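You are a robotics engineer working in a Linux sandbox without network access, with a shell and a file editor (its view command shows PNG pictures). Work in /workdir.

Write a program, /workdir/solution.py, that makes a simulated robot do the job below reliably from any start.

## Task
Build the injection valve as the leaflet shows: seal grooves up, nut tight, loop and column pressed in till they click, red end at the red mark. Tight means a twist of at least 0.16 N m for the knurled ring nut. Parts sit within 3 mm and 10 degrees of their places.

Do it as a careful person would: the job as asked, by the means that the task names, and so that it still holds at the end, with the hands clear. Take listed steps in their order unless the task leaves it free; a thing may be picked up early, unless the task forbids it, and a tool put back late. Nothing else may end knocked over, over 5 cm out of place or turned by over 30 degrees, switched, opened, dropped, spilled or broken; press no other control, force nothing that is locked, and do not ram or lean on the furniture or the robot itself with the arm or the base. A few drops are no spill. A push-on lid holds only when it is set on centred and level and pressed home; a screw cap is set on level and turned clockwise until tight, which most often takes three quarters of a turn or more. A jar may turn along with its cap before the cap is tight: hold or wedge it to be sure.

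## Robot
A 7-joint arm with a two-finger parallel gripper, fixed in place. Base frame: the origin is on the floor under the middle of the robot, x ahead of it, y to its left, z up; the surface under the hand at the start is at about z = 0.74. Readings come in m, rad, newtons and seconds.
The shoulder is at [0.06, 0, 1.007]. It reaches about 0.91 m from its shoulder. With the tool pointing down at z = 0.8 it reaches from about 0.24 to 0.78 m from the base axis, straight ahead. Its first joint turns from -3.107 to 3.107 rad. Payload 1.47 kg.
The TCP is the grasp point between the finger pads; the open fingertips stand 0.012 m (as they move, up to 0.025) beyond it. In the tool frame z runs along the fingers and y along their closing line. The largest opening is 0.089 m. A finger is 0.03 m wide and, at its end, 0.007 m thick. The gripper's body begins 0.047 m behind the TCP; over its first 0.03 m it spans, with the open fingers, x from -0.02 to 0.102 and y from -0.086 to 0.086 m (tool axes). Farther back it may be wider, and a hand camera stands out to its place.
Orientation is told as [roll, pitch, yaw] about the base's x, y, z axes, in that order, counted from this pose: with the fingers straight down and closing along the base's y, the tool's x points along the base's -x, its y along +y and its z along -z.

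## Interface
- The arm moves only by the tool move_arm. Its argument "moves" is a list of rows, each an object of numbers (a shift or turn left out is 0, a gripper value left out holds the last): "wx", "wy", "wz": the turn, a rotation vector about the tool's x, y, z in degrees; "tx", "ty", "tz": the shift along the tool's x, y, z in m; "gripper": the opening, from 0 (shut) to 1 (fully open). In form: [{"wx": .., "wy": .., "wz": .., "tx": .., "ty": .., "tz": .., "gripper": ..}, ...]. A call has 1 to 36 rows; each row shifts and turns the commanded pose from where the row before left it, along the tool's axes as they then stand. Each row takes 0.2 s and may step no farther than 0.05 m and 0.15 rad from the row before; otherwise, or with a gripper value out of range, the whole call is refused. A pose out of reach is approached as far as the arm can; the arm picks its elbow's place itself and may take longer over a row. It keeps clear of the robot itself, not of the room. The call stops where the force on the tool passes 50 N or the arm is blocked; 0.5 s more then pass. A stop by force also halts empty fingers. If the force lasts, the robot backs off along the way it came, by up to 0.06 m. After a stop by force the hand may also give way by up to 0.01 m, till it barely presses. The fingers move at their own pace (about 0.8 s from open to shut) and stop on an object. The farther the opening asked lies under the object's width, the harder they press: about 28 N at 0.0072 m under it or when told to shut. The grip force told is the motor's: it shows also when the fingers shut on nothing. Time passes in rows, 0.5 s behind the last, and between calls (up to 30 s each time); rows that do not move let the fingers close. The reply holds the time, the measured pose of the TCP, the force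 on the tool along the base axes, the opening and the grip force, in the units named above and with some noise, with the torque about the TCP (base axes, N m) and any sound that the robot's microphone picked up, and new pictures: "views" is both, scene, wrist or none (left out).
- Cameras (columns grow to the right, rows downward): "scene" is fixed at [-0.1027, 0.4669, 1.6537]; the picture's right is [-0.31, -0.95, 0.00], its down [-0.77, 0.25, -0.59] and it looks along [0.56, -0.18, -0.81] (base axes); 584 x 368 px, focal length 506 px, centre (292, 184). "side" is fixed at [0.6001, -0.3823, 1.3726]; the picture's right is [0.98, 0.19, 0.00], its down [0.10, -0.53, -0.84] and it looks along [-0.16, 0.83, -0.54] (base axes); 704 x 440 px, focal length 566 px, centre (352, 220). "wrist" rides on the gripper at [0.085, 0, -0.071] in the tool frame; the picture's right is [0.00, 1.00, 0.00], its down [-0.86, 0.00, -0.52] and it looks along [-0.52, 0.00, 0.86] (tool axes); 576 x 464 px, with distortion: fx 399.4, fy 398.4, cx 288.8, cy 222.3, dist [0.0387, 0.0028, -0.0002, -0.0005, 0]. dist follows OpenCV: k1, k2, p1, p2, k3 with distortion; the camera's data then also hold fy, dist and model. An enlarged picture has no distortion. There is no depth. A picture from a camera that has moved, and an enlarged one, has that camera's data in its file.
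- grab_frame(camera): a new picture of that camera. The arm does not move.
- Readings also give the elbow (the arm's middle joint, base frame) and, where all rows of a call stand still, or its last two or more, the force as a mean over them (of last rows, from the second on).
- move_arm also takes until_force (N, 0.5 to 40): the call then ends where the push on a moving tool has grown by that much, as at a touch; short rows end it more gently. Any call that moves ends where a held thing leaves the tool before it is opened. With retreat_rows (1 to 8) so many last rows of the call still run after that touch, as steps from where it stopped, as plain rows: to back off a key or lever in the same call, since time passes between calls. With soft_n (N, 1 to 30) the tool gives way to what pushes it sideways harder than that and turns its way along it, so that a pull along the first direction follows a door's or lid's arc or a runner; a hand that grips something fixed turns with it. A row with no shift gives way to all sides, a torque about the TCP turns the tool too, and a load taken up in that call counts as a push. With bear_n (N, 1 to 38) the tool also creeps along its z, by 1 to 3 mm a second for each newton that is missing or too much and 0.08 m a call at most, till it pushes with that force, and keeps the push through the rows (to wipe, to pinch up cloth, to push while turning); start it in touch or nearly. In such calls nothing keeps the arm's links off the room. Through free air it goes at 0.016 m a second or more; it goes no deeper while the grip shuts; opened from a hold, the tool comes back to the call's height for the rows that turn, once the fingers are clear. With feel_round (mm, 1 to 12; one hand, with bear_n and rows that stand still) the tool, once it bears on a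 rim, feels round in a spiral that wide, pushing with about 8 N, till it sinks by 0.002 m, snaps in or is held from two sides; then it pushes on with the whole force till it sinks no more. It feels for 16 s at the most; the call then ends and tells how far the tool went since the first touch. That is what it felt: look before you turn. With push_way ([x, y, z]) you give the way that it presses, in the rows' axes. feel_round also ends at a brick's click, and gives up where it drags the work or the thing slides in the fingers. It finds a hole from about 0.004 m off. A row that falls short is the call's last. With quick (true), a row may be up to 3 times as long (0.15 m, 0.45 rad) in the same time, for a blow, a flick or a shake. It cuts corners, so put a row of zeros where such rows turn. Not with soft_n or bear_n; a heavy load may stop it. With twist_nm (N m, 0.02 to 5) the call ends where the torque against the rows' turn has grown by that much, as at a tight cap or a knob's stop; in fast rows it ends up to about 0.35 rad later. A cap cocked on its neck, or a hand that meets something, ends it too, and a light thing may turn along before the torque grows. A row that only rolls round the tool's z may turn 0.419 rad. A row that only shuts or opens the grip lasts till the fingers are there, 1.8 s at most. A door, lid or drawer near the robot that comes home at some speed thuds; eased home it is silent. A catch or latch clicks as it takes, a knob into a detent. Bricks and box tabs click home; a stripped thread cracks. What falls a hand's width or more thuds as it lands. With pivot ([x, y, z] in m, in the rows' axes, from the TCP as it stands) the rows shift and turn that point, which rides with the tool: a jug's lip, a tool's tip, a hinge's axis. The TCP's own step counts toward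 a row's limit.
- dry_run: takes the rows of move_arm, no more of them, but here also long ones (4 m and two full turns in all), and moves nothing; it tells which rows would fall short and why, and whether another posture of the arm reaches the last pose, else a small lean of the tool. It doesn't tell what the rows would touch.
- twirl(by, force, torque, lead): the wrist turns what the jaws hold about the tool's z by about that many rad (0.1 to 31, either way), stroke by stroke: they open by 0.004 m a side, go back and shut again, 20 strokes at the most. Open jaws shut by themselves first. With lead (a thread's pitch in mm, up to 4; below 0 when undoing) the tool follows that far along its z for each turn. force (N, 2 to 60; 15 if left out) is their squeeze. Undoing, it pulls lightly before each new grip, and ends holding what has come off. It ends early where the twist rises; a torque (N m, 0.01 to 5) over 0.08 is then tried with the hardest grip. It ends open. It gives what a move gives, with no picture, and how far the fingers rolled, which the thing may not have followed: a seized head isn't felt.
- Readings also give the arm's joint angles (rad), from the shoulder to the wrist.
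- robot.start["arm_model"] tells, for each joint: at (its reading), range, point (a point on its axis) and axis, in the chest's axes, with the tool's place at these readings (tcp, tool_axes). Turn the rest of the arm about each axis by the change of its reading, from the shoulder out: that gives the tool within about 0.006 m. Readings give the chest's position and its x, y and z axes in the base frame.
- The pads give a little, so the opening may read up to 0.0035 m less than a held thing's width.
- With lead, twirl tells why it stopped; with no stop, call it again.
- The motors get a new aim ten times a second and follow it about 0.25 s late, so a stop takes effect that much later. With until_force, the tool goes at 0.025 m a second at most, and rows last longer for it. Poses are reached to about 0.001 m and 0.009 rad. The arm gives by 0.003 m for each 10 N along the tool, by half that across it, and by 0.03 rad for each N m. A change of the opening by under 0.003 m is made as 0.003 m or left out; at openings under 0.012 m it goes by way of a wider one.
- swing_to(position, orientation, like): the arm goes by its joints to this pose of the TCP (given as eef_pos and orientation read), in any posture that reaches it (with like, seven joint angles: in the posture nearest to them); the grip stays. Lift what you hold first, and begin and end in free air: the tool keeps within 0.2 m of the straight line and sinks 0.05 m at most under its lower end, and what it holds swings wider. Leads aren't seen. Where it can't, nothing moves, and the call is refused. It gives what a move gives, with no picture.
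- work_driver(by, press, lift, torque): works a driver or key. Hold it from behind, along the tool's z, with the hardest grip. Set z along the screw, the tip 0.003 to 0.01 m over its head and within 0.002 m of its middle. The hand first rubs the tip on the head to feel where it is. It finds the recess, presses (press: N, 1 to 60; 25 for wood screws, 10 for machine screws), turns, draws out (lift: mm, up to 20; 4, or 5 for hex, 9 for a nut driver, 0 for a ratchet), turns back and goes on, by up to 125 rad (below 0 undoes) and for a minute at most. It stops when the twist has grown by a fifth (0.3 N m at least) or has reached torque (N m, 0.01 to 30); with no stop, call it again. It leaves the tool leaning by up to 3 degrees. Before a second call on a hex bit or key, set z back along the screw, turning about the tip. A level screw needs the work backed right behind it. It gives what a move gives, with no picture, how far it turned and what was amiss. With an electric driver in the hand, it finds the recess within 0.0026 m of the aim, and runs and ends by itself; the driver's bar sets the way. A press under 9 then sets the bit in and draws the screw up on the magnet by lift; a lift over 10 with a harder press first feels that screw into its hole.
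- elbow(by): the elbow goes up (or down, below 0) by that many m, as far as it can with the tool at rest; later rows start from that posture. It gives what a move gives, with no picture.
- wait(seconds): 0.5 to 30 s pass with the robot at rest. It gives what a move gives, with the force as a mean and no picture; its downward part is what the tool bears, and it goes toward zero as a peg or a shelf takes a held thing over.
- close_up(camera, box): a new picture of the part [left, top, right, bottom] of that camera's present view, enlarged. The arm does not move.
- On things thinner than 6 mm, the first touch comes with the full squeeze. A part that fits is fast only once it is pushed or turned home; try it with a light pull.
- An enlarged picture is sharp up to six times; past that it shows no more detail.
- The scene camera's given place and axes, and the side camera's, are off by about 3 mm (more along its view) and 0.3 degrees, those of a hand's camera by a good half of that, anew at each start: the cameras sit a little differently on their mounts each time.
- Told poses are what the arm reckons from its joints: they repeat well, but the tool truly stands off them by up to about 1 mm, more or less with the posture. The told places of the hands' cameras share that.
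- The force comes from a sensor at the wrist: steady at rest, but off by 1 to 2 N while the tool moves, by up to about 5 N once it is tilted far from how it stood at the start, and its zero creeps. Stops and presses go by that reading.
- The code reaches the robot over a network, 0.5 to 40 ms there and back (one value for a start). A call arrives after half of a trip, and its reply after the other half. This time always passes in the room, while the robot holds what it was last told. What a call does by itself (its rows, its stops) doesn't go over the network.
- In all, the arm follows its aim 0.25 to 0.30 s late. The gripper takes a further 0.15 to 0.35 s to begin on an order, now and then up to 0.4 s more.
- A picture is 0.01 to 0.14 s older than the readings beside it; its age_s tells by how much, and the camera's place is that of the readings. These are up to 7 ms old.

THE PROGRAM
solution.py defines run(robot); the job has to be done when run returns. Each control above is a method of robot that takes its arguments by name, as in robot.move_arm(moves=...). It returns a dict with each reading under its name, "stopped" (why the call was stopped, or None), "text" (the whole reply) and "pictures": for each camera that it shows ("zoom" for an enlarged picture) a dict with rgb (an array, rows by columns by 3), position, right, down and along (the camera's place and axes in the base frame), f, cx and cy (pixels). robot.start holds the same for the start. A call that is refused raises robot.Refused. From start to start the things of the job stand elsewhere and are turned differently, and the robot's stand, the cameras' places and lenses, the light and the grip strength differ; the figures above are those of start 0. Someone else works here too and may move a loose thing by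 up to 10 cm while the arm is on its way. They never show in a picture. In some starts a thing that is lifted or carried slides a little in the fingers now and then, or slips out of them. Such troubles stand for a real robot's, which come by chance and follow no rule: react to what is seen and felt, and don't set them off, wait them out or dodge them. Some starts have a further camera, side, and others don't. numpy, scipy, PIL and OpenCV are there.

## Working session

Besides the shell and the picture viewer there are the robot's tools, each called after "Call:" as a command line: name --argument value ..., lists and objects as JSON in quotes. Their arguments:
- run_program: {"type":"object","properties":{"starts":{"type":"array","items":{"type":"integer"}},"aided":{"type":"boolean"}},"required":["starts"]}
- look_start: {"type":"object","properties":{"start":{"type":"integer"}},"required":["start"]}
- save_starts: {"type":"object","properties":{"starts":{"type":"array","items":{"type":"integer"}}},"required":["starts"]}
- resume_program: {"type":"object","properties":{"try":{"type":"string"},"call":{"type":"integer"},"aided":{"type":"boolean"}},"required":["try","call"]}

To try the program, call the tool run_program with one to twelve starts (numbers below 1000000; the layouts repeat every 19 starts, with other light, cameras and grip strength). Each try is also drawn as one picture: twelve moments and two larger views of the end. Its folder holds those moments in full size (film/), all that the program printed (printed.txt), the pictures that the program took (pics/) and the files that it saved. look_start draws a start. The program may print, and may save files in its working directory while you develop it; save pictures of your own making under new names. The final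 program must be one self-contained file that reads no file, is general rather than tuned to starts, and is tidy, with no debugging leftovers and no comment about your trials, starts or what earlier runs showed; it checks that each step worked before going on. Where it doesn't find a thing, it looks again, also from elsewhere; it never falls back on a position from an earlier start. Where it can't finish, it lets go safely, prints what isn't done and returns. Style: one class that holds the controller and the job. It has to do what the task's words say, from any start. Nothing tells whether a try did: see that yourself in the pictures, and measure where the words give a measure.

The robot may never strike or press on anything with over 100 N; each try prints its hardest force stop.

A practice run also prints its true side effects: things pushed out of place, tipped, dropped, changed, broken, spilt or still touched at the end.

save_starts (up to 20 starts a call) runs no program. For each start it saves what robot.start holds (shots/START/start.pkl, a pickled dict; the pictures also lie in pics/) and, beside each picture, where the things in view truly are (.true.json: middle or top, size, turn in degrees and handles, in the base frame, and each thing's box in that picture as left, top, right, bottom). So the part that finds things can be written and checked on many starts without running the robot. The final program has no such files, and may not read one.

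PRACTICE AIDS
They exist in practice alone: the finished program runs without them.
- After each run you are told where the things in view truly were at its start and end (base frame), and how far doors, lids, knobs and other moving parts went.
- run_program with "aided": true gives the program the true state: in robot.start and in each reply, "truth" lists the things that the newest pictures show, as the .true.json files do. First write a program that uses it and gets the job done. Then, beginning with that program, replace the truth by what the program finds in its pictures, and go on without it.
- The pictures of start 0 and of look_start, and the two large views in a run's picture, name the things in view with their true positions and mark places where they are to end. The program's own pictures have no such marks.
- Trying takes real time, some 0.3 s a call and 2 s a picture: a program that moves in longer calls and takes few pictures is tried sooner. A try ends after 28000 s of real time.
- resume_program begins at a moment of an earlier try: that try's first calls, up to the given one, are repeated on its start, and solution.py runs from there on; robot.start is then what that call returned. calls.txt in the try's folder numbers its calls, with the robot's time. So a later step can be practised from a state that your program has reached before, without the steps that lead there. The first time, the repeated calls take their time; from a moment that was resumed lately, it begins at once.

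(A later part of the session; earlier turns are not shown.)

```bash
cd /workdir && ls -la . src dev && wc -l src/*.py && cat dev/build.sh && cat src/a_geometry.py src/b_models.py
```

```text
.:
total 27636
drwxr-xr-x  8 agent agent    4096 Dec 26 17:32 .
drwxr-xr-x 22 root  root     4096 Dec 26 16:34 ..
drwxr-xr-x  2 agent agent    4096 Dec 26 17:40 dev
-rw-r--r--  1 agent agent 1986333 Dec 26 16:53 dim_base.png
-rw-r--r--  1 agent agent 2076505 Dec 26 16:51 dim_bearing.png
-rw-r--r--  1 agent agent 2065870 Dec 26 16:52 dim_column.png
-rw-r--r--  1 agent agent 1059696 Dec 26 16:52 dim_loop.png
-rw-r--r--  1 agent agent 2134084 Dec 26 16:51 dim_nut.png
-rw-r--r--  1 agent agent 1755523 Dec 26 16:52 dim_ring.png
-rw-r--r--  1 agent agent 2043700 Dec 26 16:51 dim_rotor.png
-rw-r--r--  1 agent agent 2013187 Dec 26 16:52 dim_seal.png
-rw-r--r--  1 agent agent 1754939 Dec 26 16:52 dim_stator.png
-rw-r--r--  1 agent agent 2051029 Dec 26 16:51 dim_vial.png
-rw-r--r--  1 agent agent 1580491 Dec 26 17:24 m.png
-rw-r--r--  1 agent agent 1298011 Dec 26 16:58 m0.png
-rw-r--r--  1 agent agent 2311169 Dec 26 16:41 m1.png
-rw-r--r--  1 agent agent 2073562 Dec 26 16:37 m2.png
-rw-r--r--  1 agent agent  334887 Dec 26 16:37 m3.png
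drwxr-xr-x  2 agent agent    4096 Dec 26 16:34 pics
drwxr-xr-x 25 agent agent    4096 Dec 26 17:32 runs
-rw-r--r--  1 agent agent  541410 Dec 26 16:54 s1.png
-rw-r--r--  1 agent agent  536801 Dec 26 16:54 s10.png
-rw-r--r--  1 agent agent  540400 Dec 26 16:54 s19.png
drwxr-xr-x 40 agent agent    4096 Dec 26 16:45 shots
-rw-r--r--  1 agent agent   74976 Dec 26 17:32 solution.py
drwxr-xr-x  2 agent agent    4096 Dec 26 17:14 src
drwxr-xr-x  3 agent agent    4096 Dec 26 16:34 start0

dev:
total 80
drwxr-xr-x 2 agent agent 4096 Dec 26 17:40 .
drwxr-xr-x 8 agent agent 4096 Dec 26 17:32 ..
-rw-r--r-- 1 agent agent 4558 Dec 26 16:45 base.py
-rwxr-xr-x 1 agent agent  112 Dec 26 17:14 build.sh
-rw-r--r-- 1 agent agent 8849 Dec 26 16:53 dims.py
-rw-r--r-- 1 agent agent 3895 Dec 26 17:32 hooks.py
-rw-r--r-- 1 agent agent  852 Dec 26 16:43 kin.py
-rw-r--r-- 1 agent agent  802 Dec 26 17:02 lib.py
-rw-r--r-- 1 agent agent  779 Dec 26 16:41 mosaic.py
-rw-r--r-- 1 agent agent  886 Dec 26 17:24 p_nut.py
-rw-r--r-- 1 agent agent 1181 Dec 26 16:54 step.py
-rw-r--r-- 1 agent agent  804 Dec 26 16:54 step2.py
-rw-r--r-- 1 agent agent 1474 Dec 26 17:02 t1.py
-rw-r--r-- 1 agent agent 1055 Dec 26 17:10 t2.py
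-rw-r--r-- 1 agent agent 1897 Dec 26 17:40 t3.py
-rw-r--r-- 1 agent agent 1440 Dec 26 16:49 tri.py
-rw-r--r-- 1 agent agent 2871 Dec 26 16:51 vis.py

src:
total 96
drwxr-xr-x 2 agent agent  4096 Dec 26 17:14 .
drwxr-xr-x 8 agent agent  4096 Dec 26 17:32 ..
-rw-r--r-- 1 agent agent  1419 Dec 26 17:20 a_geometry.py
-rw-r--r-- 1 agent agent  9573 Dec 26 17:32 b_models.py
-rw-r--r-- 1 agent agent 12291 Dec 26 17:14 c_fit.py
-rw-r--r-- 1 agent agent  6944 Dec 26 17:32 d_find.py
-rw-r--r-- 1 agent agent  4272 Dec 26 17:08 e_arm.py
-rw-r--r-- 1 agent agent  5239 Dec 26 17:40 f_plan.py
-rw-r--r-- 1 agent agent 31686 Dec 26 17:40 g_job.py
   58 src/a_geometry.py
  201 src/b_models.py
  233 src/c_fit.py
  136 src/d_find.py
   93 src/e_arm.py
  113 src/f_plan.py
  635 src/g_job.py
 1469 total
#!/bin/bash
cd /workdir; cat src/*.py "$@" > solution.py; python3 -m py_compile solution.py; rm -rf __pycache__
"""Build the injection valve.

Every thing is found in the hand camera's pictures by fitting a model of its edges, is
measured again in the fingers, is seated under force control and is checked by sight.
Lengths are in mm, angles in rad, poses are 4 x 4 matrices in the robot's base frame.
"""
import functools
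import itertools

import cv2
import numpy as np
from scipy.optimize import least_squares
from scipy.spatial.transform import Rotation

PI = np.pi
UP = np.array([0.0, 0.0, 1.0])
TABLE = 740.0


# ---------------------------------------------------------------- poses

def shift(x=0.0, y=0.0, z=0.0):
    pose = np.eye(4)
    pose[:3, 3] = x, y, z
    return pose


def turn(x=0.0, y=0.0, z=0.0):
    pose = np.eye(4)
    pose[:3, :3] = cv2.Rodrigues(np.array([x, y, z], float))[0]
    return pose


def inverse(pose):
    return np.linalg.inv(pose)


def apply(pose, points):
    return np.asarray(points, float) @ pose[:3, :3].T + pose[:3, 3]


def rotation_of(pose):
    return Rotation.from_matrix(pose[:3, :3]).as_rotvec()


def angle_between(a, b):
    return np.arctan2(np.linalg.norm(np.cross(a, b)), np.dot(a, b))


def wrap(angle, period=2 * PI):
    return (angle + period / 2) % period - period / 2


def swivel(pose, rotation, pivot):
    """The pose turned about a point by a rotation vector in the outer frame."""
    return shift(*pivot) @ turn(*rotation) @ shift(*-np.asarray(pivot)) @ pose


# ---------------------------------------------------------------- the things
# An edge is a row of point and tangent.  A shape is an upright cylinder
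# (x, y, radius, z0, z1) or a box (x0, x1, y0, y1, z0, z1).

def circle(radius, z, x=0.0, y=0.0, count=48, start=0.0, span=2 * PI):
    a = start + (np.arange(count) + 0.5) * span / count
    return np.c_[x + radius * np.cos(a), y + radius * np.sin(a), z + 0 * a,
                 -np.sin(a), np.cos(a), 0 * a]


def line(a, b, count=5):
    a, b = np.array(a, float), np.array(b, float)
    along = (np.arange(count)[:, None] + 0.8) / (count + 0.6)
    return np.c_[a + along * (b - a), np.tile((b - a) / np.linalg.norm(b - a), (count, 1))]


def polygon(corners, z, count=5):
    return np.vstack([line((*corners[i - 1], z), (*corners[i], z), count)
                      for i in range(len(corners))])


def rectangle(x0, x1, y0, y1, z, count=5):
    return polygon([(x0, y0), (x1, y0), (x1, y1), (x0, y1)], z, count)


def posts(corners, z0, z1, count=5):
    return np.vstack([line((*c, z0), (*c, z1), count) for c in corners])


def within(shapes, points, grow=0.0):
    x, y, z = points[..., 0], points[..., 1], points[..., 2]
    inside = np.zeros(x.shape, bool)
    for s in shapes:
        level = (z > s[-2] - grow) & (z < s[-1] + grow)
        if len(s) == 5:
            inside |= level & ((x - s[0]) ** 2 + (y - s[1]) ** 2 < (s[2] + grow) ** 2)
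        else:
            inside |= (level & (x > s[0] - grow) & (x < s[1] + grow)
                       & (y > s[2] - grow) & (y < s[3] + grow))
    return inside


def skin(shapes, pitch=2.5):
    """Points all over the surface of the shapes."""
    def spaced(a, b):
        return np.linspace(a, b, int(np.ceil((b - a) / pitch)) + 1)

    points = []
    for s in shapes:
        if len(s) == 5:
            rings = [(s[2], z) for z in spaced(s[3], s[4])]
            rings += [(r, z) for r in spaced(0, s[2])[:-1] for z in s[3:]]
            points += [circle(r, z, s[0], s[1], int(2 * PI * r / pitch) + 2)[:, :3]
                       for r, z in rings]
        else:
            for face in range(3):
                axes = [s[2 * i:2 * i + 2] if i == face else spaced(*s[2 * i:2 * i + 2])
                        for i in range(3)]
                points.append(np.stack(np.meshgrid(*axes), -1).reshape(-1, 3))
    return np.vstack(points)


def model(solid, edges=(), marks=(), walls=(), cut=(), rough=0.0):
    """`marks` are the edges that tell how the thing is turned about its own z;
    `walls` are the cylinders whose outlines are seen; `rough` is how ragged its edges are."""
    edges, marks = (np.vstack([np.zeros((0, 6)), *e]) for e in (edges, marks))
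    points = skin(solid)
    low, high = points.min(0), points.max(0)
    return dict(solid=solid, cut=cut, walls=walls, marks=marks, skin=points,
                edges=edges[~within(cut, edges[:, :3], -0.15)], middle=(low + high) / 2,
                radius=np.linalg.norm(points - (low + high) / 2, axis=1).max(), rough=rough)


BOTH = (1, -1)
NOTCHES = [(-2.03, 2.03, 17.1, 30, -1, 40), (-2.03, 2.03, -30, -17.1, -1, 40)]
HEXAGON = [(8.08 * np.cos(a), 8.08 * np.sin(a)) for a in (np.arange(6) + 0.5) * PI / 3]


def notch_edges(top):
    edges = []
    for s in BOTH:
        corners = [(-2.03, s * 21.4), (-2.03, s * 17.1), (2.03, s * 17.1), (2.03, s * 21.4)]
        edges += [line((*a, z), (*b, z), 4) for a, b in zip(corners, corners[1:]) for z in (0, top)]
        edges.append(posts(corners[::3], 0, top))
    return edges


def base_model():
    """The valve's base, from the foot of the valve body's axis; x runs towards the clips."""
    dowels = [(0, s * 19, 1.5, 72.5, 103.4) for s in BOTH]
    edges = [circle(21.15, 72.45), circle(22, 72.2), circle(8.8, 72.45, count=24),
             circle(8.3, 77.6, count=24), circle(7.53, 77.6, count=24),
             circle(6.55, 76.6, count=24), circle(15.45, 45, 100, 24, 32),
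             circle(15.45, 58.2, 100, 24, 32), circle(11.55, 57, 100, 24, 32),
             rectangle(45.2, 57.3, -36.8, -15.2, 45, 8)]
    edges += [circle(1.5, 103.4, 0, s * 19, 8) for s in BOTH]
    solid = [(-39, 139, -49, 49, 0, 44.9), (0, 0, 22, 45, 72.2), (0, 0, 8.8, 72, 77.2),
             (100, 24, 15.45, 45, 58.2), (-58, 158, -12, 12, 0, 6)] + dowels
    for x in (80.1, 104.1):
        x0, x1 = x - 3.87, x + 3.87
        edges += [rectangle(x0, x1, -34.3, -17.7, 45, 4),
                  posts(itertools.product((x0, x1), (-34.3, -17.7)), 45, 58, 4)]
        edges += [line((side, -31.5, 51.6), (side, -20.5, 51.6), 4) for side in (x0, x1)]
        solid.append((x0, x1, -34.3, -17.7, 45, 51.6))
        for y0, y1 in ((-34.3, -31.5), (-20.5, -17.7)):
            edges.append(rectangle(x0, x1, y0, y1, 58, 2))
            solid.append((x0, x1, y0, y1, 45, 58))
    walls = [(0, s * 19, 1.5, z, z + 15) for s in BOTH for z in (73, 88)]
    return model(solid, edges, walls=walls + [(100, 24, 15.45, 45, 58)],
                 cut=[(0, 0, 6.55, 50, 90), (100, 24, 11.55, 45, 90)])


def loop_model():
    fittings = [(s * 10, 0, 4.95, 7, 20) for s in BOTH]
    pins = [(s * 10, 0, 2.5, 0, 7) for s in BOTH]
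    coil = [(x - 2, x + 2, -3.7, 3.7, z - 2, z + 2) for x, z in circle(15, 0, 0, 41.5, 24)[:, :2]]
    edges = [circle(4.95, z, s * 10, 0, 20) for s in BOTH for z in (7, 20)]
    edges += [rectangle(-5.6, 5.6, -4.3, 4.3, z) for z in (55.2, 61.5)]
    edges.append(posts(itertools.product((-5.6, 5.6), (-4.3, 4.3)), 55.2, 61.5, 3))
    return model(fittings + pins + [(-5.6, 5.6, -4.3, 4.3, 55.2, 61.5)] + coil[::2],
                 marks=edges, walls=fittings + pins)


MODELS = dict(
    base=base_model(),
    stand=model([(-57.5, 57.5, -25, 25, 0, 24)],
                [rectangle(-57.5, 57.5, -25, 25, z, 16) for z in (0, 24)]),
    bearing=model(
        [(0, 0, 14.5, 0.5, 7.5), (0, 0, 14, 0, 8)],
        [circle(r, z, count=40) for r, z in ((14, 8), (14.5, 7.5), (10.15, 8), (9.15, 7),
                                             (9.15, 1), (14.5, 0.5))],
        walls=[(0, 0, 14.5, 1, 7)], cut=[(0, 0, 9.15, -1, 9)]),
    rotor=model(
        [(0, 0, 14.5, 22.2, 31.65), (0, 0, 14.15, 22, 32), (0, 0, 6.2, 10, 22),
         (-2, 2, -5.5, 5.5, 0, 10)] + [(s * 9.5, 0, 1.75, 32, 37) for s in BOTH],
        [circle(14.15, 32), circle(14.5, 31.65), circle(14.5, 22.2), circle(6.2, 10, count=20)],
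        [circle(1.75, z, s * 9.5, 0, 14) for s in BOTH for z in (32, 37)]
        + [posts(itertools.product((-1.9, 1.9), (-5.4, 5.4)), 0.5, 8, 3)],
        [(0, 0, 14.5, 22.2, 31.6), (0, 0, 6.2, 10, 22)]
        + [(s * 9.5, 0, 1.75, 32, 37) for s in BOTH]),
    seal=model(
        [(0, 0, 14.5, 0, 8)], [circle(14.5, 8, count=64), circle(14.5, 0)],
        [circle(2.13, z, s * 9.5, 0, 18) for s in BOTH for z in (0, 8)],
        [(0, 0, 14.5, 0, 8)]),
    ring=model(
        [(0, 0, 21.45, 0, 26)],
        [circle(r, z, count=56) for r in (21.45, 15.2) for z in (0, 26)], notch_edges(26),
        [(0, 0, 21.45, 0, 26)], [(0, 0, 15.2, -1, 40)] + NOTCHES),
    stator=model(
        [(0, 0, 21.5, 0, 7), (0, 0, 16.47, 0, 22)],
        [circle(21.5, 0), circle(21.5, 7), circle(16.47, 7), circle(16.47, 22, count=64)],
        [circle(2.95, 22, s * 10, 0, 20) for s in BOTH]
        + [circle(2.95, 22, 0, s * 10, 8) for s in BOTH] + notch_edges(7),
        [(0, 0, 21.5, 0, 7), (0, 0, 16.47, 7, 22)], NOTCHES),
    nut=model(
        [(0, 0, 27.6, 0, 50)],
        [circle(27.6, 49.9, count=97), circle(27.6, 0, count=97), circle(17.2, 49.9, count=67),
         circle(22.5, 0, count=67)],
        walls=[(0, 0, 27.8, 0, 50)], cut=[(0, 0, 17.2, -1, 60), (0, 0, 22.5, -1, 45)], rough=0.2),
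    loop=loop_model(),
    column=model(
        [(0, 0, 5, -30, 30), (0, 0, 7.5, 22.35, 35.65), (0, 0, 7.5, -35.65, -22.35)],
        marks=[polygon(HEXAGON, s * z, 3) for s in BOTH for z in (22.35, 35.65)]
        + [posts(HEXAGON, s * 22.35, s * 35.65, 4) for s in BOTH],
        walls=[(0, 0, 5, z, z + 15) for z in (-22.5, -7.5, 7.5)]),
    vial=model(
        [(0, 0, 11, 0, 33), (0, 0, 8.5, 33, 47), (0, 0, 7.5, 33, 48)],
        [circle(11, 1), circle(11, 33), circle(8.5, 36.1), circle(8.5, 47, count=32),
         circle(7.5, 48, count=32), circle(3.9, 48, count=24)],
        walls=[(0, 0, 11, 1, 17), (0, 0, 11, 17, 33), (0, 0, 8.5, 36, 47)]),
)

FULL_OPENING = 88.9


def fingertip(opening):
    """How far the fingertips stand beyond the TCP; they swing on 55 mm links."""
    return np.sqrt(55.0 ** 2 - (opening / 2 - 9) ** 2) - 30.0


def hand_boxes(opening, shut_to=None):
    """The hand in the tool frame, with the room its fingers sweep in closing."""
    inner = (opening if shut_to is None else shut_to) / 2
    half, tip = opening / 2, max(fingertip(opening), fingertip(2 * inner))
    back = fingertip(opening)
    boxes = [(-25, 31, -52, 52, -80, -47), (-40, 40, -56, 56, -290, -80),
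             (-58, -30, -18, 18, -121, -82), (72, 109, -15, 15, -101, -65),
             (30, 80, -7, 7, -130, -88)]
    for width, y0, y1, z0, z1 in ((15.8, inner, half + 7.3, back - 10, tip),
                                  (15.8, inner, half + 14, back - 42, tip - 9),
                                  (14, inner + 2, half + 24, -60, tip - 40),
                                  (7, inner + 10, half + 37, -70, tip - 54),
                                  (7, inner + 10, half + 50, -85, tip - 61)):
        boxes += [(-width, width, y0, y1, z0, z1), (-width, width, -y1, -y0, z0, z1)]
    return boxes


def hand_model(opening):
    return dict(solid=hand_boxes(opening)[5:], cut=(), middle=np.zeros(3), radius=120)
```

```bash
cd /workdir && cat src/c_fit.py src/d_find.py
```

```text
# ---------------------------------------------------------------- fitting models to pictures

DIRECTIONS = 8
RAY_STEPS = np.cumsum(np.linspace(0.4, 2.4, 64))


def told_camera(picture):
    axes = Rotation.from_matrix(np.c_[picture["right"], picture["down"], picture["along"]])
    return shift(*1000 * np.asarray(picture["position"])) @ turn(*axes.as_rotvec())


def view_of(picture, mount=np.eye(4)):
    """A picture without distortion, with its camera corrected by `mount`."""
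    rgb, f = np.ascontiguousarray(picture["rgb"]), picture["f"]
    centre = np.array([picture["cx"], picture["cy"]], float)
    if picture.get("dist") is not None:
        lens = np.array([[f, 0, centre[0] - 0.5], [0, picture.get("fy", f), centre[1] - 0.5],
                         [0, 0, 1]])
        plain = lens.copy()
        plain[1, 1] = f
        rgb = cv2.undistort(rgb, lens, np.asarray(picture["dist"], float), None, plain)
    told = told_camera(picture)
    return dict(rgb=rgb, f=f, centre=centre, told=told, camera=told @ mount,
                size=np.array(rgb.shape[1::-1]),
                tone=cv2.GaussianBlur(np.sqrt(rgb.astype(np.float32) / 255), (0, 0), 0.8))


def project(view, points):
    """Pixels of the points, and the mm that a pixel covers there."""
    local = (points - view["camera"][:3, 3]) @ view["camera"][:3, :3]
    scale = np.maximum(local[..., 2:], 1.0) / view["f"]
    return local[..., :2] / scale + view["centre"], scale[..., 0]


def cast(view, pixel, height):
    """Where the ray through a pixel meets a level plane."""
    ray = view["camera"][:3, :3] @ np.append((pixel - view["centre"]) / view["f"], 1)
    eye = view["camera"][:3, 3]
    return eye + ray * (height - eye[2]) / min(ray[2], -1e-3)


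def in_picture(view, pixels, border=3):
    return ((pixels > border) & (pixels < view["size"] - border)).all(-1)


def hidden(points, eye, things):
    """Which of the points lie behind any of the (model, pose) things, seen from the eye."""
    rays = eye - points
    rays /= np.linalg.norm(rays, axis=1)[:, None]
    blocked = np.zeros(len(points), bool)
    for thing, pose in things:
        offset = apply(pose, thing["middle"]) - points
        ahead = (offset * rays).sum(1)
        half = np.sqrt(np.maximum(thing["radius"] ** 2 - (offset ** 2).sum(1) + ahead ** 2, 0))
        near = np.flatnonzero(~blocked & (half > 0) & (ahead + half > 0))
        if len(near):
            steps = np.maximum(ahead - half, 0)[near, None] + RAY_STEPS * max(
                1.0, thing["radius"] / 60)
            local = (apply(inverse(pose), points[near])[:, None].astype(np.float32)
                     + ((rays[near] @ pose[:3, :3])[:, None] * steps[..., None]).astype(np.float32))
            blocked[near] = (within(thing["solid"], local, -0.1)
                             & ~within(thing["cut"], local, 0.1)).any(1)
    return blocked


def outline(thing, pose, view, others=(), only_marks=False):
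    """The edges that the view shows of a thing: points, pixels, normals and mm per pixel."""
    eye = view["camera"][:3, 3]
    edges = [thing["marks"]]
    if not only_marks:
        edges.append(thing["edges"])
        ex, ey, _ = apply(inverse(pose), eye)
        for x, y, radius, z0, z1 in thing["walls"]:
            facing = np.arctan2(ey - y, ex - x)
            aside = np.arccos(min(radius / max(np.hypot(ex - x, ey - y), 1e-6), 1))
            edges.append(posts([(x + radius * np.cos(a), y + radius * np.sin(a))
                                for a in (facing - aside, facing + aside)], z0, z1,
                               int(np.clip((z1 - z0) / 1.5, 3, 12))))
    edges = np.vstack(edges)
    points = apply(pose, edges[:, :3])
    pixels, scale = project(view, points)
    tangents = (project(view, points + 0.1 * edges[:, 3:] @ pose[:3, :3].T)[0] - pixels)
    length = np.linalg.norm(tangents, axis=1)
    seen = in_picture(view, pixels) & (length * scale > 0.025)
    seen[seen] = ~hidden(points[seen], eye, [(thing, pose), *others])
    normals = tangents[seen][:, ::-1] * [-1, 1] / length[seen, None]
    return points[seen], pixels[seen], normals, scale[seen]


def edge_distances(view):
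    """For each of several directions, every pixel's distance to an edge running that way."""
    if "distances" not in view:
        gx, gy = (cv2.Sobel(view["tone"], -1, *order, scale=1 / 8) for order in ((1, 0), (0, 1)))
        xx, xy, yy = ((a * b).sum(2) for a, b in ((gx, gx), (gx, gy), (gy, gy)))
        way = 0.5 * np.arctan2(2 * xy, xx - yy)
        strength = np.sqrt(0.5 * (xx + yy + np.hypot(xx - yy, 2 * xy)))
        view["floor"] = floor = max(0.006, 2.6 * float(np.median(strength)))
        dx, dy = ((strength * f(way) * 2e4).astype(np.int16) for f in (np.cos, np.sin))
        found = cv2.Canny(dx, dy, floor * 2e4, floor * 4e4, L2gradient=True) > 0
        view["distances"] = np.stack([cv2.distanceTransform(
            (~(found & (abs(wrap(way - k * PI / DIRECTIONS, PI)) < 0.36))).astype(np.uint8),
            cv2.DIST_L2, 3) for k in range(DIRECTIONS)])
    return view["distances"]


def edge_match(view, pixels, normals, blur):
    """From 0 to 1 for each pixel: how near it is to an edge that runs its way."""
    way = np.round(np.arctan2(normals[..., 1], normals[..., 0]) * DIRECTIONS / PI).astype(int)
    at = np.clip(pixels.astype(np.int32), 0, view["size"] - 1)
    distance = edge_distances(view)[way % DIRECTIONS, at[..., 1], at[..., 0]]
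    return 1 / (1 + (distance / blur) ** 2)


def sweep(thing, pose, view, reach, axes=np.eye(3)[:2], others=()):
    """Slide the thing along two axes to where its edges match best: (score, pose)."""
    points, pixels, normals, scale = outline(thing, pose, view, others)
    if len(points) < 15:
        return 0.0, pose
    pick = slice(None, None, 1 + len(points) // 200)
    points, pixels, normals, scale = points[pick], pixels[pick], normals[pick], scale[pick]
    rates = np.stack([project(view, points + axis)[0] - pixels for axis in axes])
    best, pitch = np.zeros(2), max(0.7, reach / 16)
    for span, step in ((reach, pitch), (pitch, pitch / 3)):
        ticks = np.arange(-round(span / step), round(span / step) + 1) * step
        moves = best + np.stack(np.meshgrid(ticks, ticks), -1).reshape(-1, 2)
        scores = edge_match(view, pixels + np.tensordot(moves, rates, 1), normals,
                            np.maximum(max(0.7 * step, 0.45) / scale, 1.0)).mean(1)
        best = moves[scores.argmax()]
    return scores.max(), shift(*best @ axes) @ pose


def spin(thing, pose, view, angles, others=()):
    """Turn the thing about its own axis to where its marks match best."""
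    def score(angle):
        _, pixels, normals, scale = outline(thing, pose @ turn(z=angle), view, others, True)
        return (edge_match(view, pixels, normals, np.maximum(0.4 / scale, 1)) - 0.3).sum()

    return pose @ turn(z=max(angles, key=score))


def edge_offsets(view, pixels, normals, scale, reach):
    """Along each normal: the offsets (mm) and strengths of the picture's clearest edges."""
    edge_distances(view)
    steps = np.arange(-(int(reach / np.median(scale)) + 4), int(reach / np.median(scale)) + 5.0)
    across = pixels[:, None] + steps[:, None] * normals[:, None] - 0.5
    tangents = (normals[:, ::-1] * [1, -1])[:, None]
    profile = sum(cv2.remap(view["tone"], (across + k * tangents).astype(np.float32), None,
                            cv2.INTER_LINEAR, borderMode=cv2.BORDER_REPLICATE)
                  for k in (-1.5, 0, 1.5)) / 3
    slope = np.linalg.norm(profile[:, 2:] - profile[:, :-2], axis=2) / 2
    before, here, after = slope[:, :-2], slope[:, 1:-1], slope[:, 2:]
    peaks = np.where((here >= before) & (here > after) & (here > view["floor"]), here, 0)
    offsets = steps[2:-2] + 0.5 * (before - after) / np.minimum(before - 2 * here + after, -1e-9)
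    order = np.argsort(-peaks, axis=1)[:, :5]
    peaks = np.take_along_axis(peaks, order, 1)
    offsets = np.take_along_axis(offsets, order, 1) * scale[:, None]
    return np.where(peaks > 0, offsets, 99.0), np.minimum(peaks / (3 * view["floor"]), 1)


def polish(thing, pose, views, doubt, axes=np.eye(3), others=(), rough=0.0):
    """Refine a pose that is nearly right, from many small trial offsets.

    `doubt` tells how far it may be off: three shifts along and three turns about the columns
    of `axes`.  Gives the pose, the share of its edges that were found, and those edges.
    """
    doubt = np.maximum(np.asarray(doubt, float), 1e-6)
    moved, share, matches = np.zeros(6), 0.0, []
    random = np.random.default_rng(0)
    for reach, starts in ((2.2, 40), (1.2, 24), (0.6, 1)):
        pivot = apply(pose, thing["middle"])
        sights = [outline(thing, pose, view, others) for view in views]
        sights = [(view, *sight) for view, sight in zip(views, sights) if len(sight[0])]
        if sum(len(sight[1]) for sight in sights) < 15:
            return pose, 0.0, []
        rates, offsets, strengths = [], [], []
        for view, points, pixels, normals, scale in sights:
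            motions = [*axes.T, *(np.cross(axis, points - pivot) / 30 for axis in axes.T)]
            rates.append(np.stack([((project(view, points + 0.1 * m)[0] - pixels) * normals).sum(1)
                                   * scale * 10 for m in motions], 1) * [1, 1, 1, 30, 30, 30])
            found = edge_offsets(view, pixels, normals, scale, reach + rough)
            offsets.append(found[0])
            strengths.append(found[1])
        rates, offsets, strengths = np.vstack(rates) * doubt, np.vstack(offsets), np.vstack(strengths)
        fine = np.maximum(0.08 + rough, 0.45 * np.concatenate([sight[4] for sight in sights]))
        # Trial offsets are drawn so that they move the outline about equally in all ways.
        spread = np.linalg.inv(rates.T @ rates / len(rates) / (reach / 7) ** 2 + np.eye(6))
        trials = random.standard_normal((starts, 6)) @ np.linalg.cholesky(spread).T
        trials[0] = 0
        for width in (3, 3, 2, 2, 1.5, 1, 1, 1):
            errors = offsets - (trials @ rates.T)[..., None]
            fits = strengths / (1 + (errors / (width * fine[:, None])) ** 2)
            nearest = fits.argmax(2)[..., None]
            errors, fits = (np.take_along_axis(a, nearest, 2)[..., 0] for a in (errors, fits))
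            weights = fits ** 2 / (width * fine) ** 2 / 4
            normal = (rates.T * weights[:, None]) @ rates + np.eye(6)
            pull = (weights * errors) @ rates - trials - moved
            trials = trials + np.linalg.solve(normal, pull[..., None])[..., 0]
        best = (fits.sum(1) / 4 - ((trials + moved) ** 2).sum(1)).argmax()
        moved += trials[best]
        step = trials[best] * doubt
        good = abs(errors[best]) < 2 * fine
        share, matches, at = good.mean(), [], 0
        for view, points, pixels, normals, scale in sights:
            rows = slice(at, at + len(points))
            at += len(points)
            hit = np.take_along_axis(offsets[rows], nearest[best, rows], 1) / scale[:, None]
            keep = good[rows]
            matches.append((view, apply(inverse(pose), points[keep]),
                            (pixels + hit * normals)[keep], normals[keep]))
        pose = shift(*axes @ step[:3]) @ swivel(pose, axes @ step[3:], pivot)
    return pose, share, matches


def calibrate(pose, sights):
    """The hand camera's mounting error and a fixed thing's pose, from its edges as matched
    from several stations.  Each station may be a little off as well."""
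    def unpack(x):
        return shift(*x[:3]) @ turn(*x[3:6]), shift(*x[6:9]) @ pose @ turn(z=x[9])

    def errors(x):
        mount, thing = unpack(x)
        out = [x[:3] / 2.0, x[3:6] / 0.004, [(thing[2, 3] - TABLE) / 0.5]]
        for slack, matches in zip(x[10:].reshape(-1, 6), sights):
            out += [slack[:3] / 0.25, slack[3:] / 0.0006]
            for view, points, pixels, normals in matches:
                camera = view["told"] @ mount @ shift(*slack[:3]) @ turn(*slack[3:])
                seen, scale = project(dict(view, camera=camera), apply(thing, points))
                out.append(((seen - pixels) * normals).sum(1) * scale / 0.3)
        return np.concatenate(out)

    return unpack(least_squares(errors, np.zeros(10 + 6 * len(sights)), x_scale="jac").x)


# ---------------------------------------------------------------- spotting things by colour

# For each thing, patches that it bears: colour, middle, least and most area in mm^2.
KEYS = dict(
    base=[("red", (51.2, -26, 45), 130, 480)],
    stand=[("yellow", (26, 0, 78), 40, 330)],
    bearing=[("yellow", (0, 0, 5), 150, 900), ("pale", (0, 0, 5), 150, 900)],
    rotor=[("dot", (9.5, 0, 35), 3, 60), ("busy", (0, 0, 22), 250, 2600)],
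    seal=[("orange", (0, 0, 5), 150, 1100)],
    ring=[("blue", (0, 0, 15), 400, 2600)],
    stator=[("dot", (10, 0, 22), 3, 60), ("busy", (0, 0, 10), 400, 3200)],
    nut=[("black", (0, 0, 50), 250, 1500), ("dark", (0, 0, 25), 1500, 6000)],
    loop=[("yellow", (0, 0, 58), 30, 330)],
    column=[("red", (0, 0, -29), 100, 480)],
    vial=[("pink", (0, 0, 48), 12, 130), ("brown", (0, 0, 17), 150, 1200)])


def colour_masks(view):
    if "masks" not in view:
        smooth = cv2.GaussianBlur(view["rgb"].astype(np.float32) / 255, (0, 0), 0.6)
        hue, richness, light = cv2.split(cv2.cvtColor(smooth, cv2.COLOR_RGB2HSV))
        around = cv2.morphologyEx(light, cv2.MORPH_CLOSE, np.ones((9, 9)))
        level, hue = np.median(light), wrap(hue, 360)
        slope = np.hypot(*(abs(cv2.Sobel(view["tone"], -1, *order, scale=1 / 8)).max(2)
                           for order in ((1, 0), (0, 1))))
        view["masks"] = dict(
            red=(abs(hue + 2) < 14) & (richness > 0.48) & (light > 0.55 * level),
            orange=(abs(hue - 24) < 12) & (richness > 0.33) & (light > 0.5 * level),
            yellow=(abs(hue - 50) < 18) & (richness > 0.36) & (light > 0.3 * level),
            pale=(abs(hue - 55) < 25) & (richness > 0.14),
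            pink=(abs(hue - 3) < 20) & (richness > 0.16) & (light > 0.7 * level),
            blue=(abs(hue + 143) < 20) & (richness > 0.42),
            brown=(abs(hue - 8) < 28) & (richness > 0.3) & (light < 0.75 * level),
            black=light < 0.16 * level, dark=light < 0.55 * level,
            bold=(light < 0.62 * level) | (richness > 0.36) | (slope > 0.03),
            busy=cv2.morphologyEx((slope > 0.016).astype(np.uint8), cv2.MORPH_CLOSE,
                                  np.ones((9, 9))) > 0,
            dot=(light < 0.72 * around) & (around > 0.55 * level) & (richness < 0.35))
    return view["masks"]


def patches(view, colour, least, most, covered):
    """The middles of the patches of a colour that have about such an area."""
    mask = (colour_masks(view)[colour] & ~covered).astype(np.uint8)
    _, _, stats, middles = cv2.connectedComponentsWithStats(mask)
    found = []
    for (_, _, width, tall, area), middle in zip(stats[1:], middles[1:] + 0.5):
        scale = project(view, cast(view, middle, TABLE + 30))[1]
        if least < area * scale ** 2 < most and max(width, tall) * scale < 2.2 * most ** 0.5:
            found.append(middle)
    return found


def wheel(thing, pose, view, pivot, angles, blur):
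    """Turn the thing about the upright through a pivot to where its edges match best."""
    points, _, normals, scale = outline(thing, pose, view)
    if len(points) < 15:
        return pose
    pixels = np.stack([project(view, apply(swivel(np.eye(4), a * UP, pivot), points))[0]
                       for a in angles])
    turned = (normals @ [1, 1j]) * np.exp(-1j * np.asarray(angles))[:, None]
    scores = edge_match(view, pixels, np.stack([turned.real, turned.imag], -1), blur / scale)
    scores = (scores * in_picture(view, pixels)).sum(1)
    return swivel(pose, angles[scores.argmax()] * UP, pivot)


def resting(name, tilt):
    """The thing lying on the plane z = 0 with its axis tipped by that angle."""
    pose = turn(y=tilt) @ turn(z=PI / 2)
    return shift(z=-apply(pose, MODELS[name]["skin"])[:, 2].min()) @ pose


def guesses(name, tilt, view, covered, landing):
    """(score, pose) wherever the view suggests the thing, resting at that tilt.
    `landing(pixel, height)` tells where a point of that height over its support lies."""
    thing, rest, found = MODELS[name], resting(name, tilt), []
    on_end = abs(np.sin(tilt)) < 0.1
    for colour, key, least, most in KEYS[name]:
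        key = apply(rest, key)
        for pixel in patches(view, colour, least, most, covered):
            point = landing(pixel, key[2])
            if point is None:
                continue
            pose = shift(*point - key) @ rest
            if most < 500:
                pose = wheel(thing, pose, view, point, np.arange(0, 2 * PI, 0.05), 2.0)
                found.append(sweep(thing, pose, view, 3))
            else:
                found += [sweep(thing, swivel(pose, angle * UP, point), view, 10)
                          for angle in ([0] if on_end else np.arange(0, 2 * PI, 0.2))]
    return found


def grooved(view, pose):
    """Whether the face of a seal that is uppermost in this pose shows the dark grooves."""
    rings = np.stack([circle(radius, 8)[:, :3] for radius in np.arange(3.5, 7, 0.25)])
    pixels = project(view, apply(pose, rings))[0]
    red = cv2.remap(view["tone"], (pixels - 0.5).astype(np.float32), None, cv2.INTER_LINEAR)[..., 0]
    return (red.min(0) < 0.85 * np.percentile(red, 80)).mean() > 0.2


def shadow_of(view, things, grow):
    """The pixels that the (model, pose) things cover, with a rim of so many pixels."""
    mask = np.zeros(view["rgb"].shape[:2], np.uint8)
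    for thing, pose in things:
        for shape in thing["solid"]:
            pixels = project(view, apply(pose, skin([shape], 12)))[0]
            cv2.fillConvexPoly(mask, cv2.convexHull(np.clip(pixels, -4e3, 4e3).astype(np.int32)), 1)
    return cv2.dilate(mask, np.ones((2 * grow + 1,) * 2, np.uint8)) > 0


def clutter_map(view, known, fingers):
    """Each pixel's distance to anything strange; NaN where the picture doesn't tell."""
    blind = shadow_of(view, fingers, 6)
    blind[:10] = blind[-10:] = blind[:, :12] = blind[:, -12:] = True
    strange = colour_masks(view)["bold"] & ~blind & ~shadow_of(view, known, 6)
    strange = cv2.morphologyEx(strange.astype(np.uint8), cv2.MORPH_CLOSE, np.ones((13, 13)))
    strange = cv2.morphologyEx(strange, cv2.MORPH_OPEN, np.ones((4, 4)))
    return np.where(blind, np.nan, cv2.distanceTransform(1 - strange, cv2.DIST_L2, 3)
                    - cv2.distanceTransform(strange, cv2.DIST_L2, 3))


def clutter_gap(views, points):
    """How far the points keep from strange things: a point is clear if any view sees past it.
    The higher a point, the less the views from above can say against it."""
    points = points[points[:, 2] < TABLE + 140]
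    gaps = np.full(len(points), -np.inf)
    for view in views:
        pixels, scale = project(view, points)
        seen = in_picture(view, pixels)
        u, v = pixels[seen].astype(int).T
        gaps[seen] = np.fmax(gaps[seen], view["clutter"][v, u] * scale[seen])
    gaps += 0.6 * np.maximum(points[:, 2] - TABLE - 85, 0)
    return gaps[np.isfinite(gaps)].min(initial=99.0)
```

```bash
cd /workdir && cat src/e_arm.py src/f_plan.py
```

```text
# ---------------------------------------------------------------- the arm

LEVEL_TOOL = np.diag([-1.0, 1.0, -1.0, 1.0])
CAMERA = np.array([85.0, 0.0, -71.0])
CAMERA_SLANT = np.radians(31.2)
BENT_ELBOW = 0.68


def tool_pose(reading):
    pose = shift(*1000 * np.asarray(reading["eef_pos"]))
    pose[:3, :3] = Rotation.from_euler("xyz", reading["orientation"]).as_matrix()
    return pose @ LEVEL_TOOL


def arm_of(start):
    told, chest = start["arm_model"], np.eye(4)
    chest[:3, :3] = np.transpose(start["chest axes"])
    chest[:3, 3] = 1000 * np.asarray(start["chest position"])
    axes = np.asarray(told["axis"]) @ chest[:3, :3].T
    return dict(at=np.array(start["joint angles"]), range=np.array(told["range"]),
                points=apply(chest, 1000 * np.asarray(told["point"])), tool=tool_pose(start),
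                axes=axes / np.linalg.norm(axes, axis=1)[:, None])


def forward(arm, joints):
    """The tool's pose at these joint angles, and its Jacobian."""
    rotation, origin, points, axes = np.eye(3), np.zeros(3), [], []
    for point, axis, angle in zip(arm["points"], arm["axes"], joints - arm["at"]):
        points.append(rotation @ point + origin)
        axes.append(rotation @ axis)
        rotation = rotation @ cv2.Rodrigues(axis * angle)[0]
        origin = points[-1] - rotation @ point
    pose = shift(*origin)
    pose[:3, :3] = rotation
    pose = pose @ arm["tool"]
    return pose, np.vstack([np.cross(axes, pose[:3, 3] - points).T, np.transpose(axes)])


def posture(arm, pose, spare=0.12):
    """Joint angles that reach the pose with the elbow up and room to spare, or None."""
    shoulder = arm["points"][1]
    if np.linalg.norm(apply(pose, [0, 0, -247]) - shoulder) > 730:
        return None
    joints = np.array([np.arctan2(*(pose[:3, 3] - shoulder)[1::-1]), 0.4, 0, 1.4, 0, 1.34, 0])
    across = forward(arm, joints)[0][:3, :3].T @ pose[:3, 0]
    joints[6] = np.arctan2(across[1], across[0])
    weights = np.repeat([0.001, 0.3], 3)
    for _ in range(20):
        reached, jacobian = forward(arm, joints)
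        error = weights * np.r_[pose[:3, 3] - reached[:3, 3], rotation_of(pose @ inverse(reached))]
        if np.linalg.norm(error) < 3e-4:
            joints[6] = wrap(joints[6])
            inside = (joints > arm["range"][:, 0] + spare) & (joints < arm["range"][:, 1] - spare)
            return joints if inside.all() and joints[3] > BENT_ELBOW else None
        jacobian = jacobian * weights[:, None] * [1, 1, 0, 1, 1, 1, 1]
        step = jacobian.T @ np.linalg.solve(jacobian @ jacobian.T + 1e-4 * np.eye(6), error)
        joints += step * min(1, 0.4 / abs(step).max())
        joints[3] = max(joints[3], 0.5)
    return None


def between(start, end, pitch, angle=0.135, roll=None):
    """Poses from the start (left out) to the end.  With `roll`, the tool gets there by
    turning about that far round its own z, even if the other way round is shorter."""
    axis = np.cross(start[:3, 2], end[:3, 2])
    lean = axis * angle_between(start[:3, 2], end[:3, 2]) / max(np.linalg.norm(axis), 1e-12)
    across = (turn(*lean) @ start)[:3, :3].T @ end[:3, 0]
    twist = np.arctan2(across[1], across[0])
    if roll is not None:
        twist = roll + wrap(twist - roll)
    way = end[:3, 3] - start[:3, 3]
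    count = 1 + int(max(np.linalg.norm(way) / pitch, np.hypot(np.linalg.norm(lean), twist) / angle))
    return [shift(*k * way) @ swivel(start, k * lean, start[:3, 3]) @ turn(z=k * twist)
            for k in np.arange(1, count + 1) / count]


def rows_through(start, poses):
    rows = []
    for before, pose in zip([start, *poses], poses):
        step = inverse(before) @ pose
        numbers = np.r_[step[:3, 3] / 1000, np.degrees(rotation_of(step))]
        rows.append(dict(zip(("tx", "ty", "tz", "wx", "wy", "wz"), numbers.tolist())))
    return rows


def station(point, distance, bearing, elevation):
    """The tool pose whose camera looks at a point from that bearing, so steeply down."""
    pose = turn(z=bearing + PI) @ turn(y=elevation + CAMERA_SLANT - PI / 2) @ LEVEL_TOOL
    eye = point + distance * np.r_[np.cos(elevation) * np.array([np.cos(bearing), np.sin(bearing)]),
                                   np.sin(elevation)]
    return shift(*eye) @ pose @ shift(*-CAMERA)


# ---------------------------------------------------------------- the job's parts and their grips

HALVES = (0, PI)
FLAT, TURNED_OVER = PI / 2, PI
THIN = [(4.5, 2.8), (6, 2)]


def part(label, seat, entry, mate, grips, tilts, turns=None, short=0.0, rights=0.0):
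    """seat: its place on the base.  entry: how far above that it first meets anything.
    mate: the thing that takes it.  grips: (place along its axis, how far the fingertips pass
    that).  tilts: the ways it can lie on a table, the usual one first.  turns: the turns about
    its axis that fit (None: any).  short: how far above the seat the fingers leave it.
    rights: the lean from which it safely rights itself."""
    return dict(label=label, seat=seat, entry=entry, mate=mate, grips=grips, tilts=tilts,
                turns=turns, short=short, rights=rights)


PARTS = dict(
    bearing=part("thrust bearing", shift(z=72.7), 5, "base", THIN, (0, FLAT), rights=0.8),
    rotor=part("rotor shaft", shift(z=58.7), 19, "base", [(27, 3.7), (28.5, 2)],
               (0, FLAT, 1.15, 2.8), HALVES),
    seal=part("rotor seal", shift(z=90.7), 5, "rotor", THIN, (0, FLAT), HALVES, rights=0.8),
    ring=part("stator ring", shift(z=72.7), 31, "base", [(15, 7), (21, 4)], (0, FLAT), HALVES,
              rights=0.5),
    stator=part("stator", shift(z=98.7), 5, "base", [(15, 6), (18, 4), (4, 2.5)],
                (0, 1.89, TURNED_OVER), HALVES, rights=0.7),
    nut=part("ring nut", shift(z=61.7), 59, "stator", [(36, 10), (43, 6), (14, 10)],
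             (0, FLAT, TURNED_OVER), short=5.8, rights=0.35),
    loop=part("sample loop", shift(z=113.7), 7, "stator", [(14, 5), (16.5, 3)], (FLAT, 0), HALVES),
    column=part("trap column", shift(92, -26, 56.7) @ turn(y=FLAT), 7, "base", [(0, 3.5)],
                (FLAT,), short=5.5),
    vial=part("waste vial", shift(100, 24, 45), 13, "base", [(25, 7), (42, 5), (10, 7)],
              (0, FLAT, TURNED_OVER)))
REVERSIBLE = dict(bearing=8, ring=26)
THREAD_PITCH, TIGHT, LEAST_TWIST = 2.0, 0.24, 0.16


def turned_over(height):
    return shift(z=height) @ turn(x=PI)


def squared(held):
    """The turn about a held part's axis that puts the fingers' closing line along y."""
    return turn(z=np.arctan2(held[1, 0], held[1, 1]))


def twins(name, pose, held):
    """The poses of a held part that are as good as this one."""
    if PARTS[name]["turns"] is None:
        turns = HALVES if name == "column" else np.arange(12) * PI / 6
        poses = [pose @ turn(z=a) @ squared(held) for a in turns]
    else:
        poses = [pose @ turn(z=a) for a in PARTS[name]["turns"]]
    if name in REVERSIBLE:
        poses += [p @ turned_over(REVERSIBLE[name]) for p in poses]
    return poses


def grips_of(name, pose):
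    """(cost, pose of the part in the tool frame, width) for grips that come down on the part
    in this pose, the most natural ones first."""
    points, axis = MODELS[name]["skin"], pose[:3, 2]
    if abs(axis[2]) > 0.7:
        angles = np.arange(0, 2 * PI, PI / 2 if name == "loop" else PI / 12)
        closings = [pose[:3, :3] @ [-np.sin(a), np.cos(a), 0] for a in angles]
    else:
        level = np.cross(UP, axis)
        closings = [s * level / np.linalg.norm(level) for s in BOTH]
    choices = itertools.product(closings, np.arange(-64, 65, 8), enumerate(PARTS[name]["grips"]),
                                (0, 4, -4, 9, -9, 12, -12))
    for cost, closing, tilt, (height, depth), aside in sorted(
            ((abs(tilt) / 12 + rank + abs(aside) / 6, closing, tilt, grip, aside)
             for closing, tilt, (rank, grip), aside in choices), key=lambda choice: choice[0]):
        across = closing @ pose[:3, :3]
        width = 2 * (points[abs(points[:, 2] - height) < 1.5] @ across).max()
        down = closing * closing[2] - UP
        down /= np.linalg.norm(down)
        tool = shift(*apply(pose, [0, 0, height]))
        tool[:3, :3] = np.c_[np.cross(closing, down), closing, down]
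        tool = tool @ turn(y=np.radians(tilt)) @ shift(aside, 0, depth - fingertip(width))
        held = inverse(tool) @ pose
        x, y, z = apply(held, points).T
        touched = (abs(x) < 15) & (z < fingertip(width)) & (abs(y) > width / 2 - 0.25)
        if touched.any() and abs(y[touched]).max() < width / 2 + 0.6 and z.min() > -44 \
                and (name != "loop" or width > 20 or np.ptp(x[touched]) > 12):
            yield cost, held, width


@functools.lru_cache(8)
def box_skin(boxes):
    return skin(boxes, 12)


@functools.lru_cache(8)
def box_corners(boxes):
    return np.array([c for b in boxes for c in itertools.product(b[:2], b[2:4], b[4:])])


def box_gap(boxes, points):
    """The least distance from the points to the hand's boxes, below 0 inside one."""
    points = points[(abs(points - [20, 0, -110]) < [120, 125, 205]).all(1)].astype(np.float32)
    if not len(points):
        return 99.0
    x, y, z = (np.maximum(low[:, None] - values, values - high[:, None]) for values, (low, high)
               in zip(points.T, np.array(boxes, np.float32).T.reshape(3, 2, -1)))
    return float(np.maximum(np.maximum(x, y), z).min())


def cramped(gap):
    """The cost of having only so much room."""
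    return np.inf if gap < 1.2 else max(0.0, 6 - gap) ** 2 / 6
```

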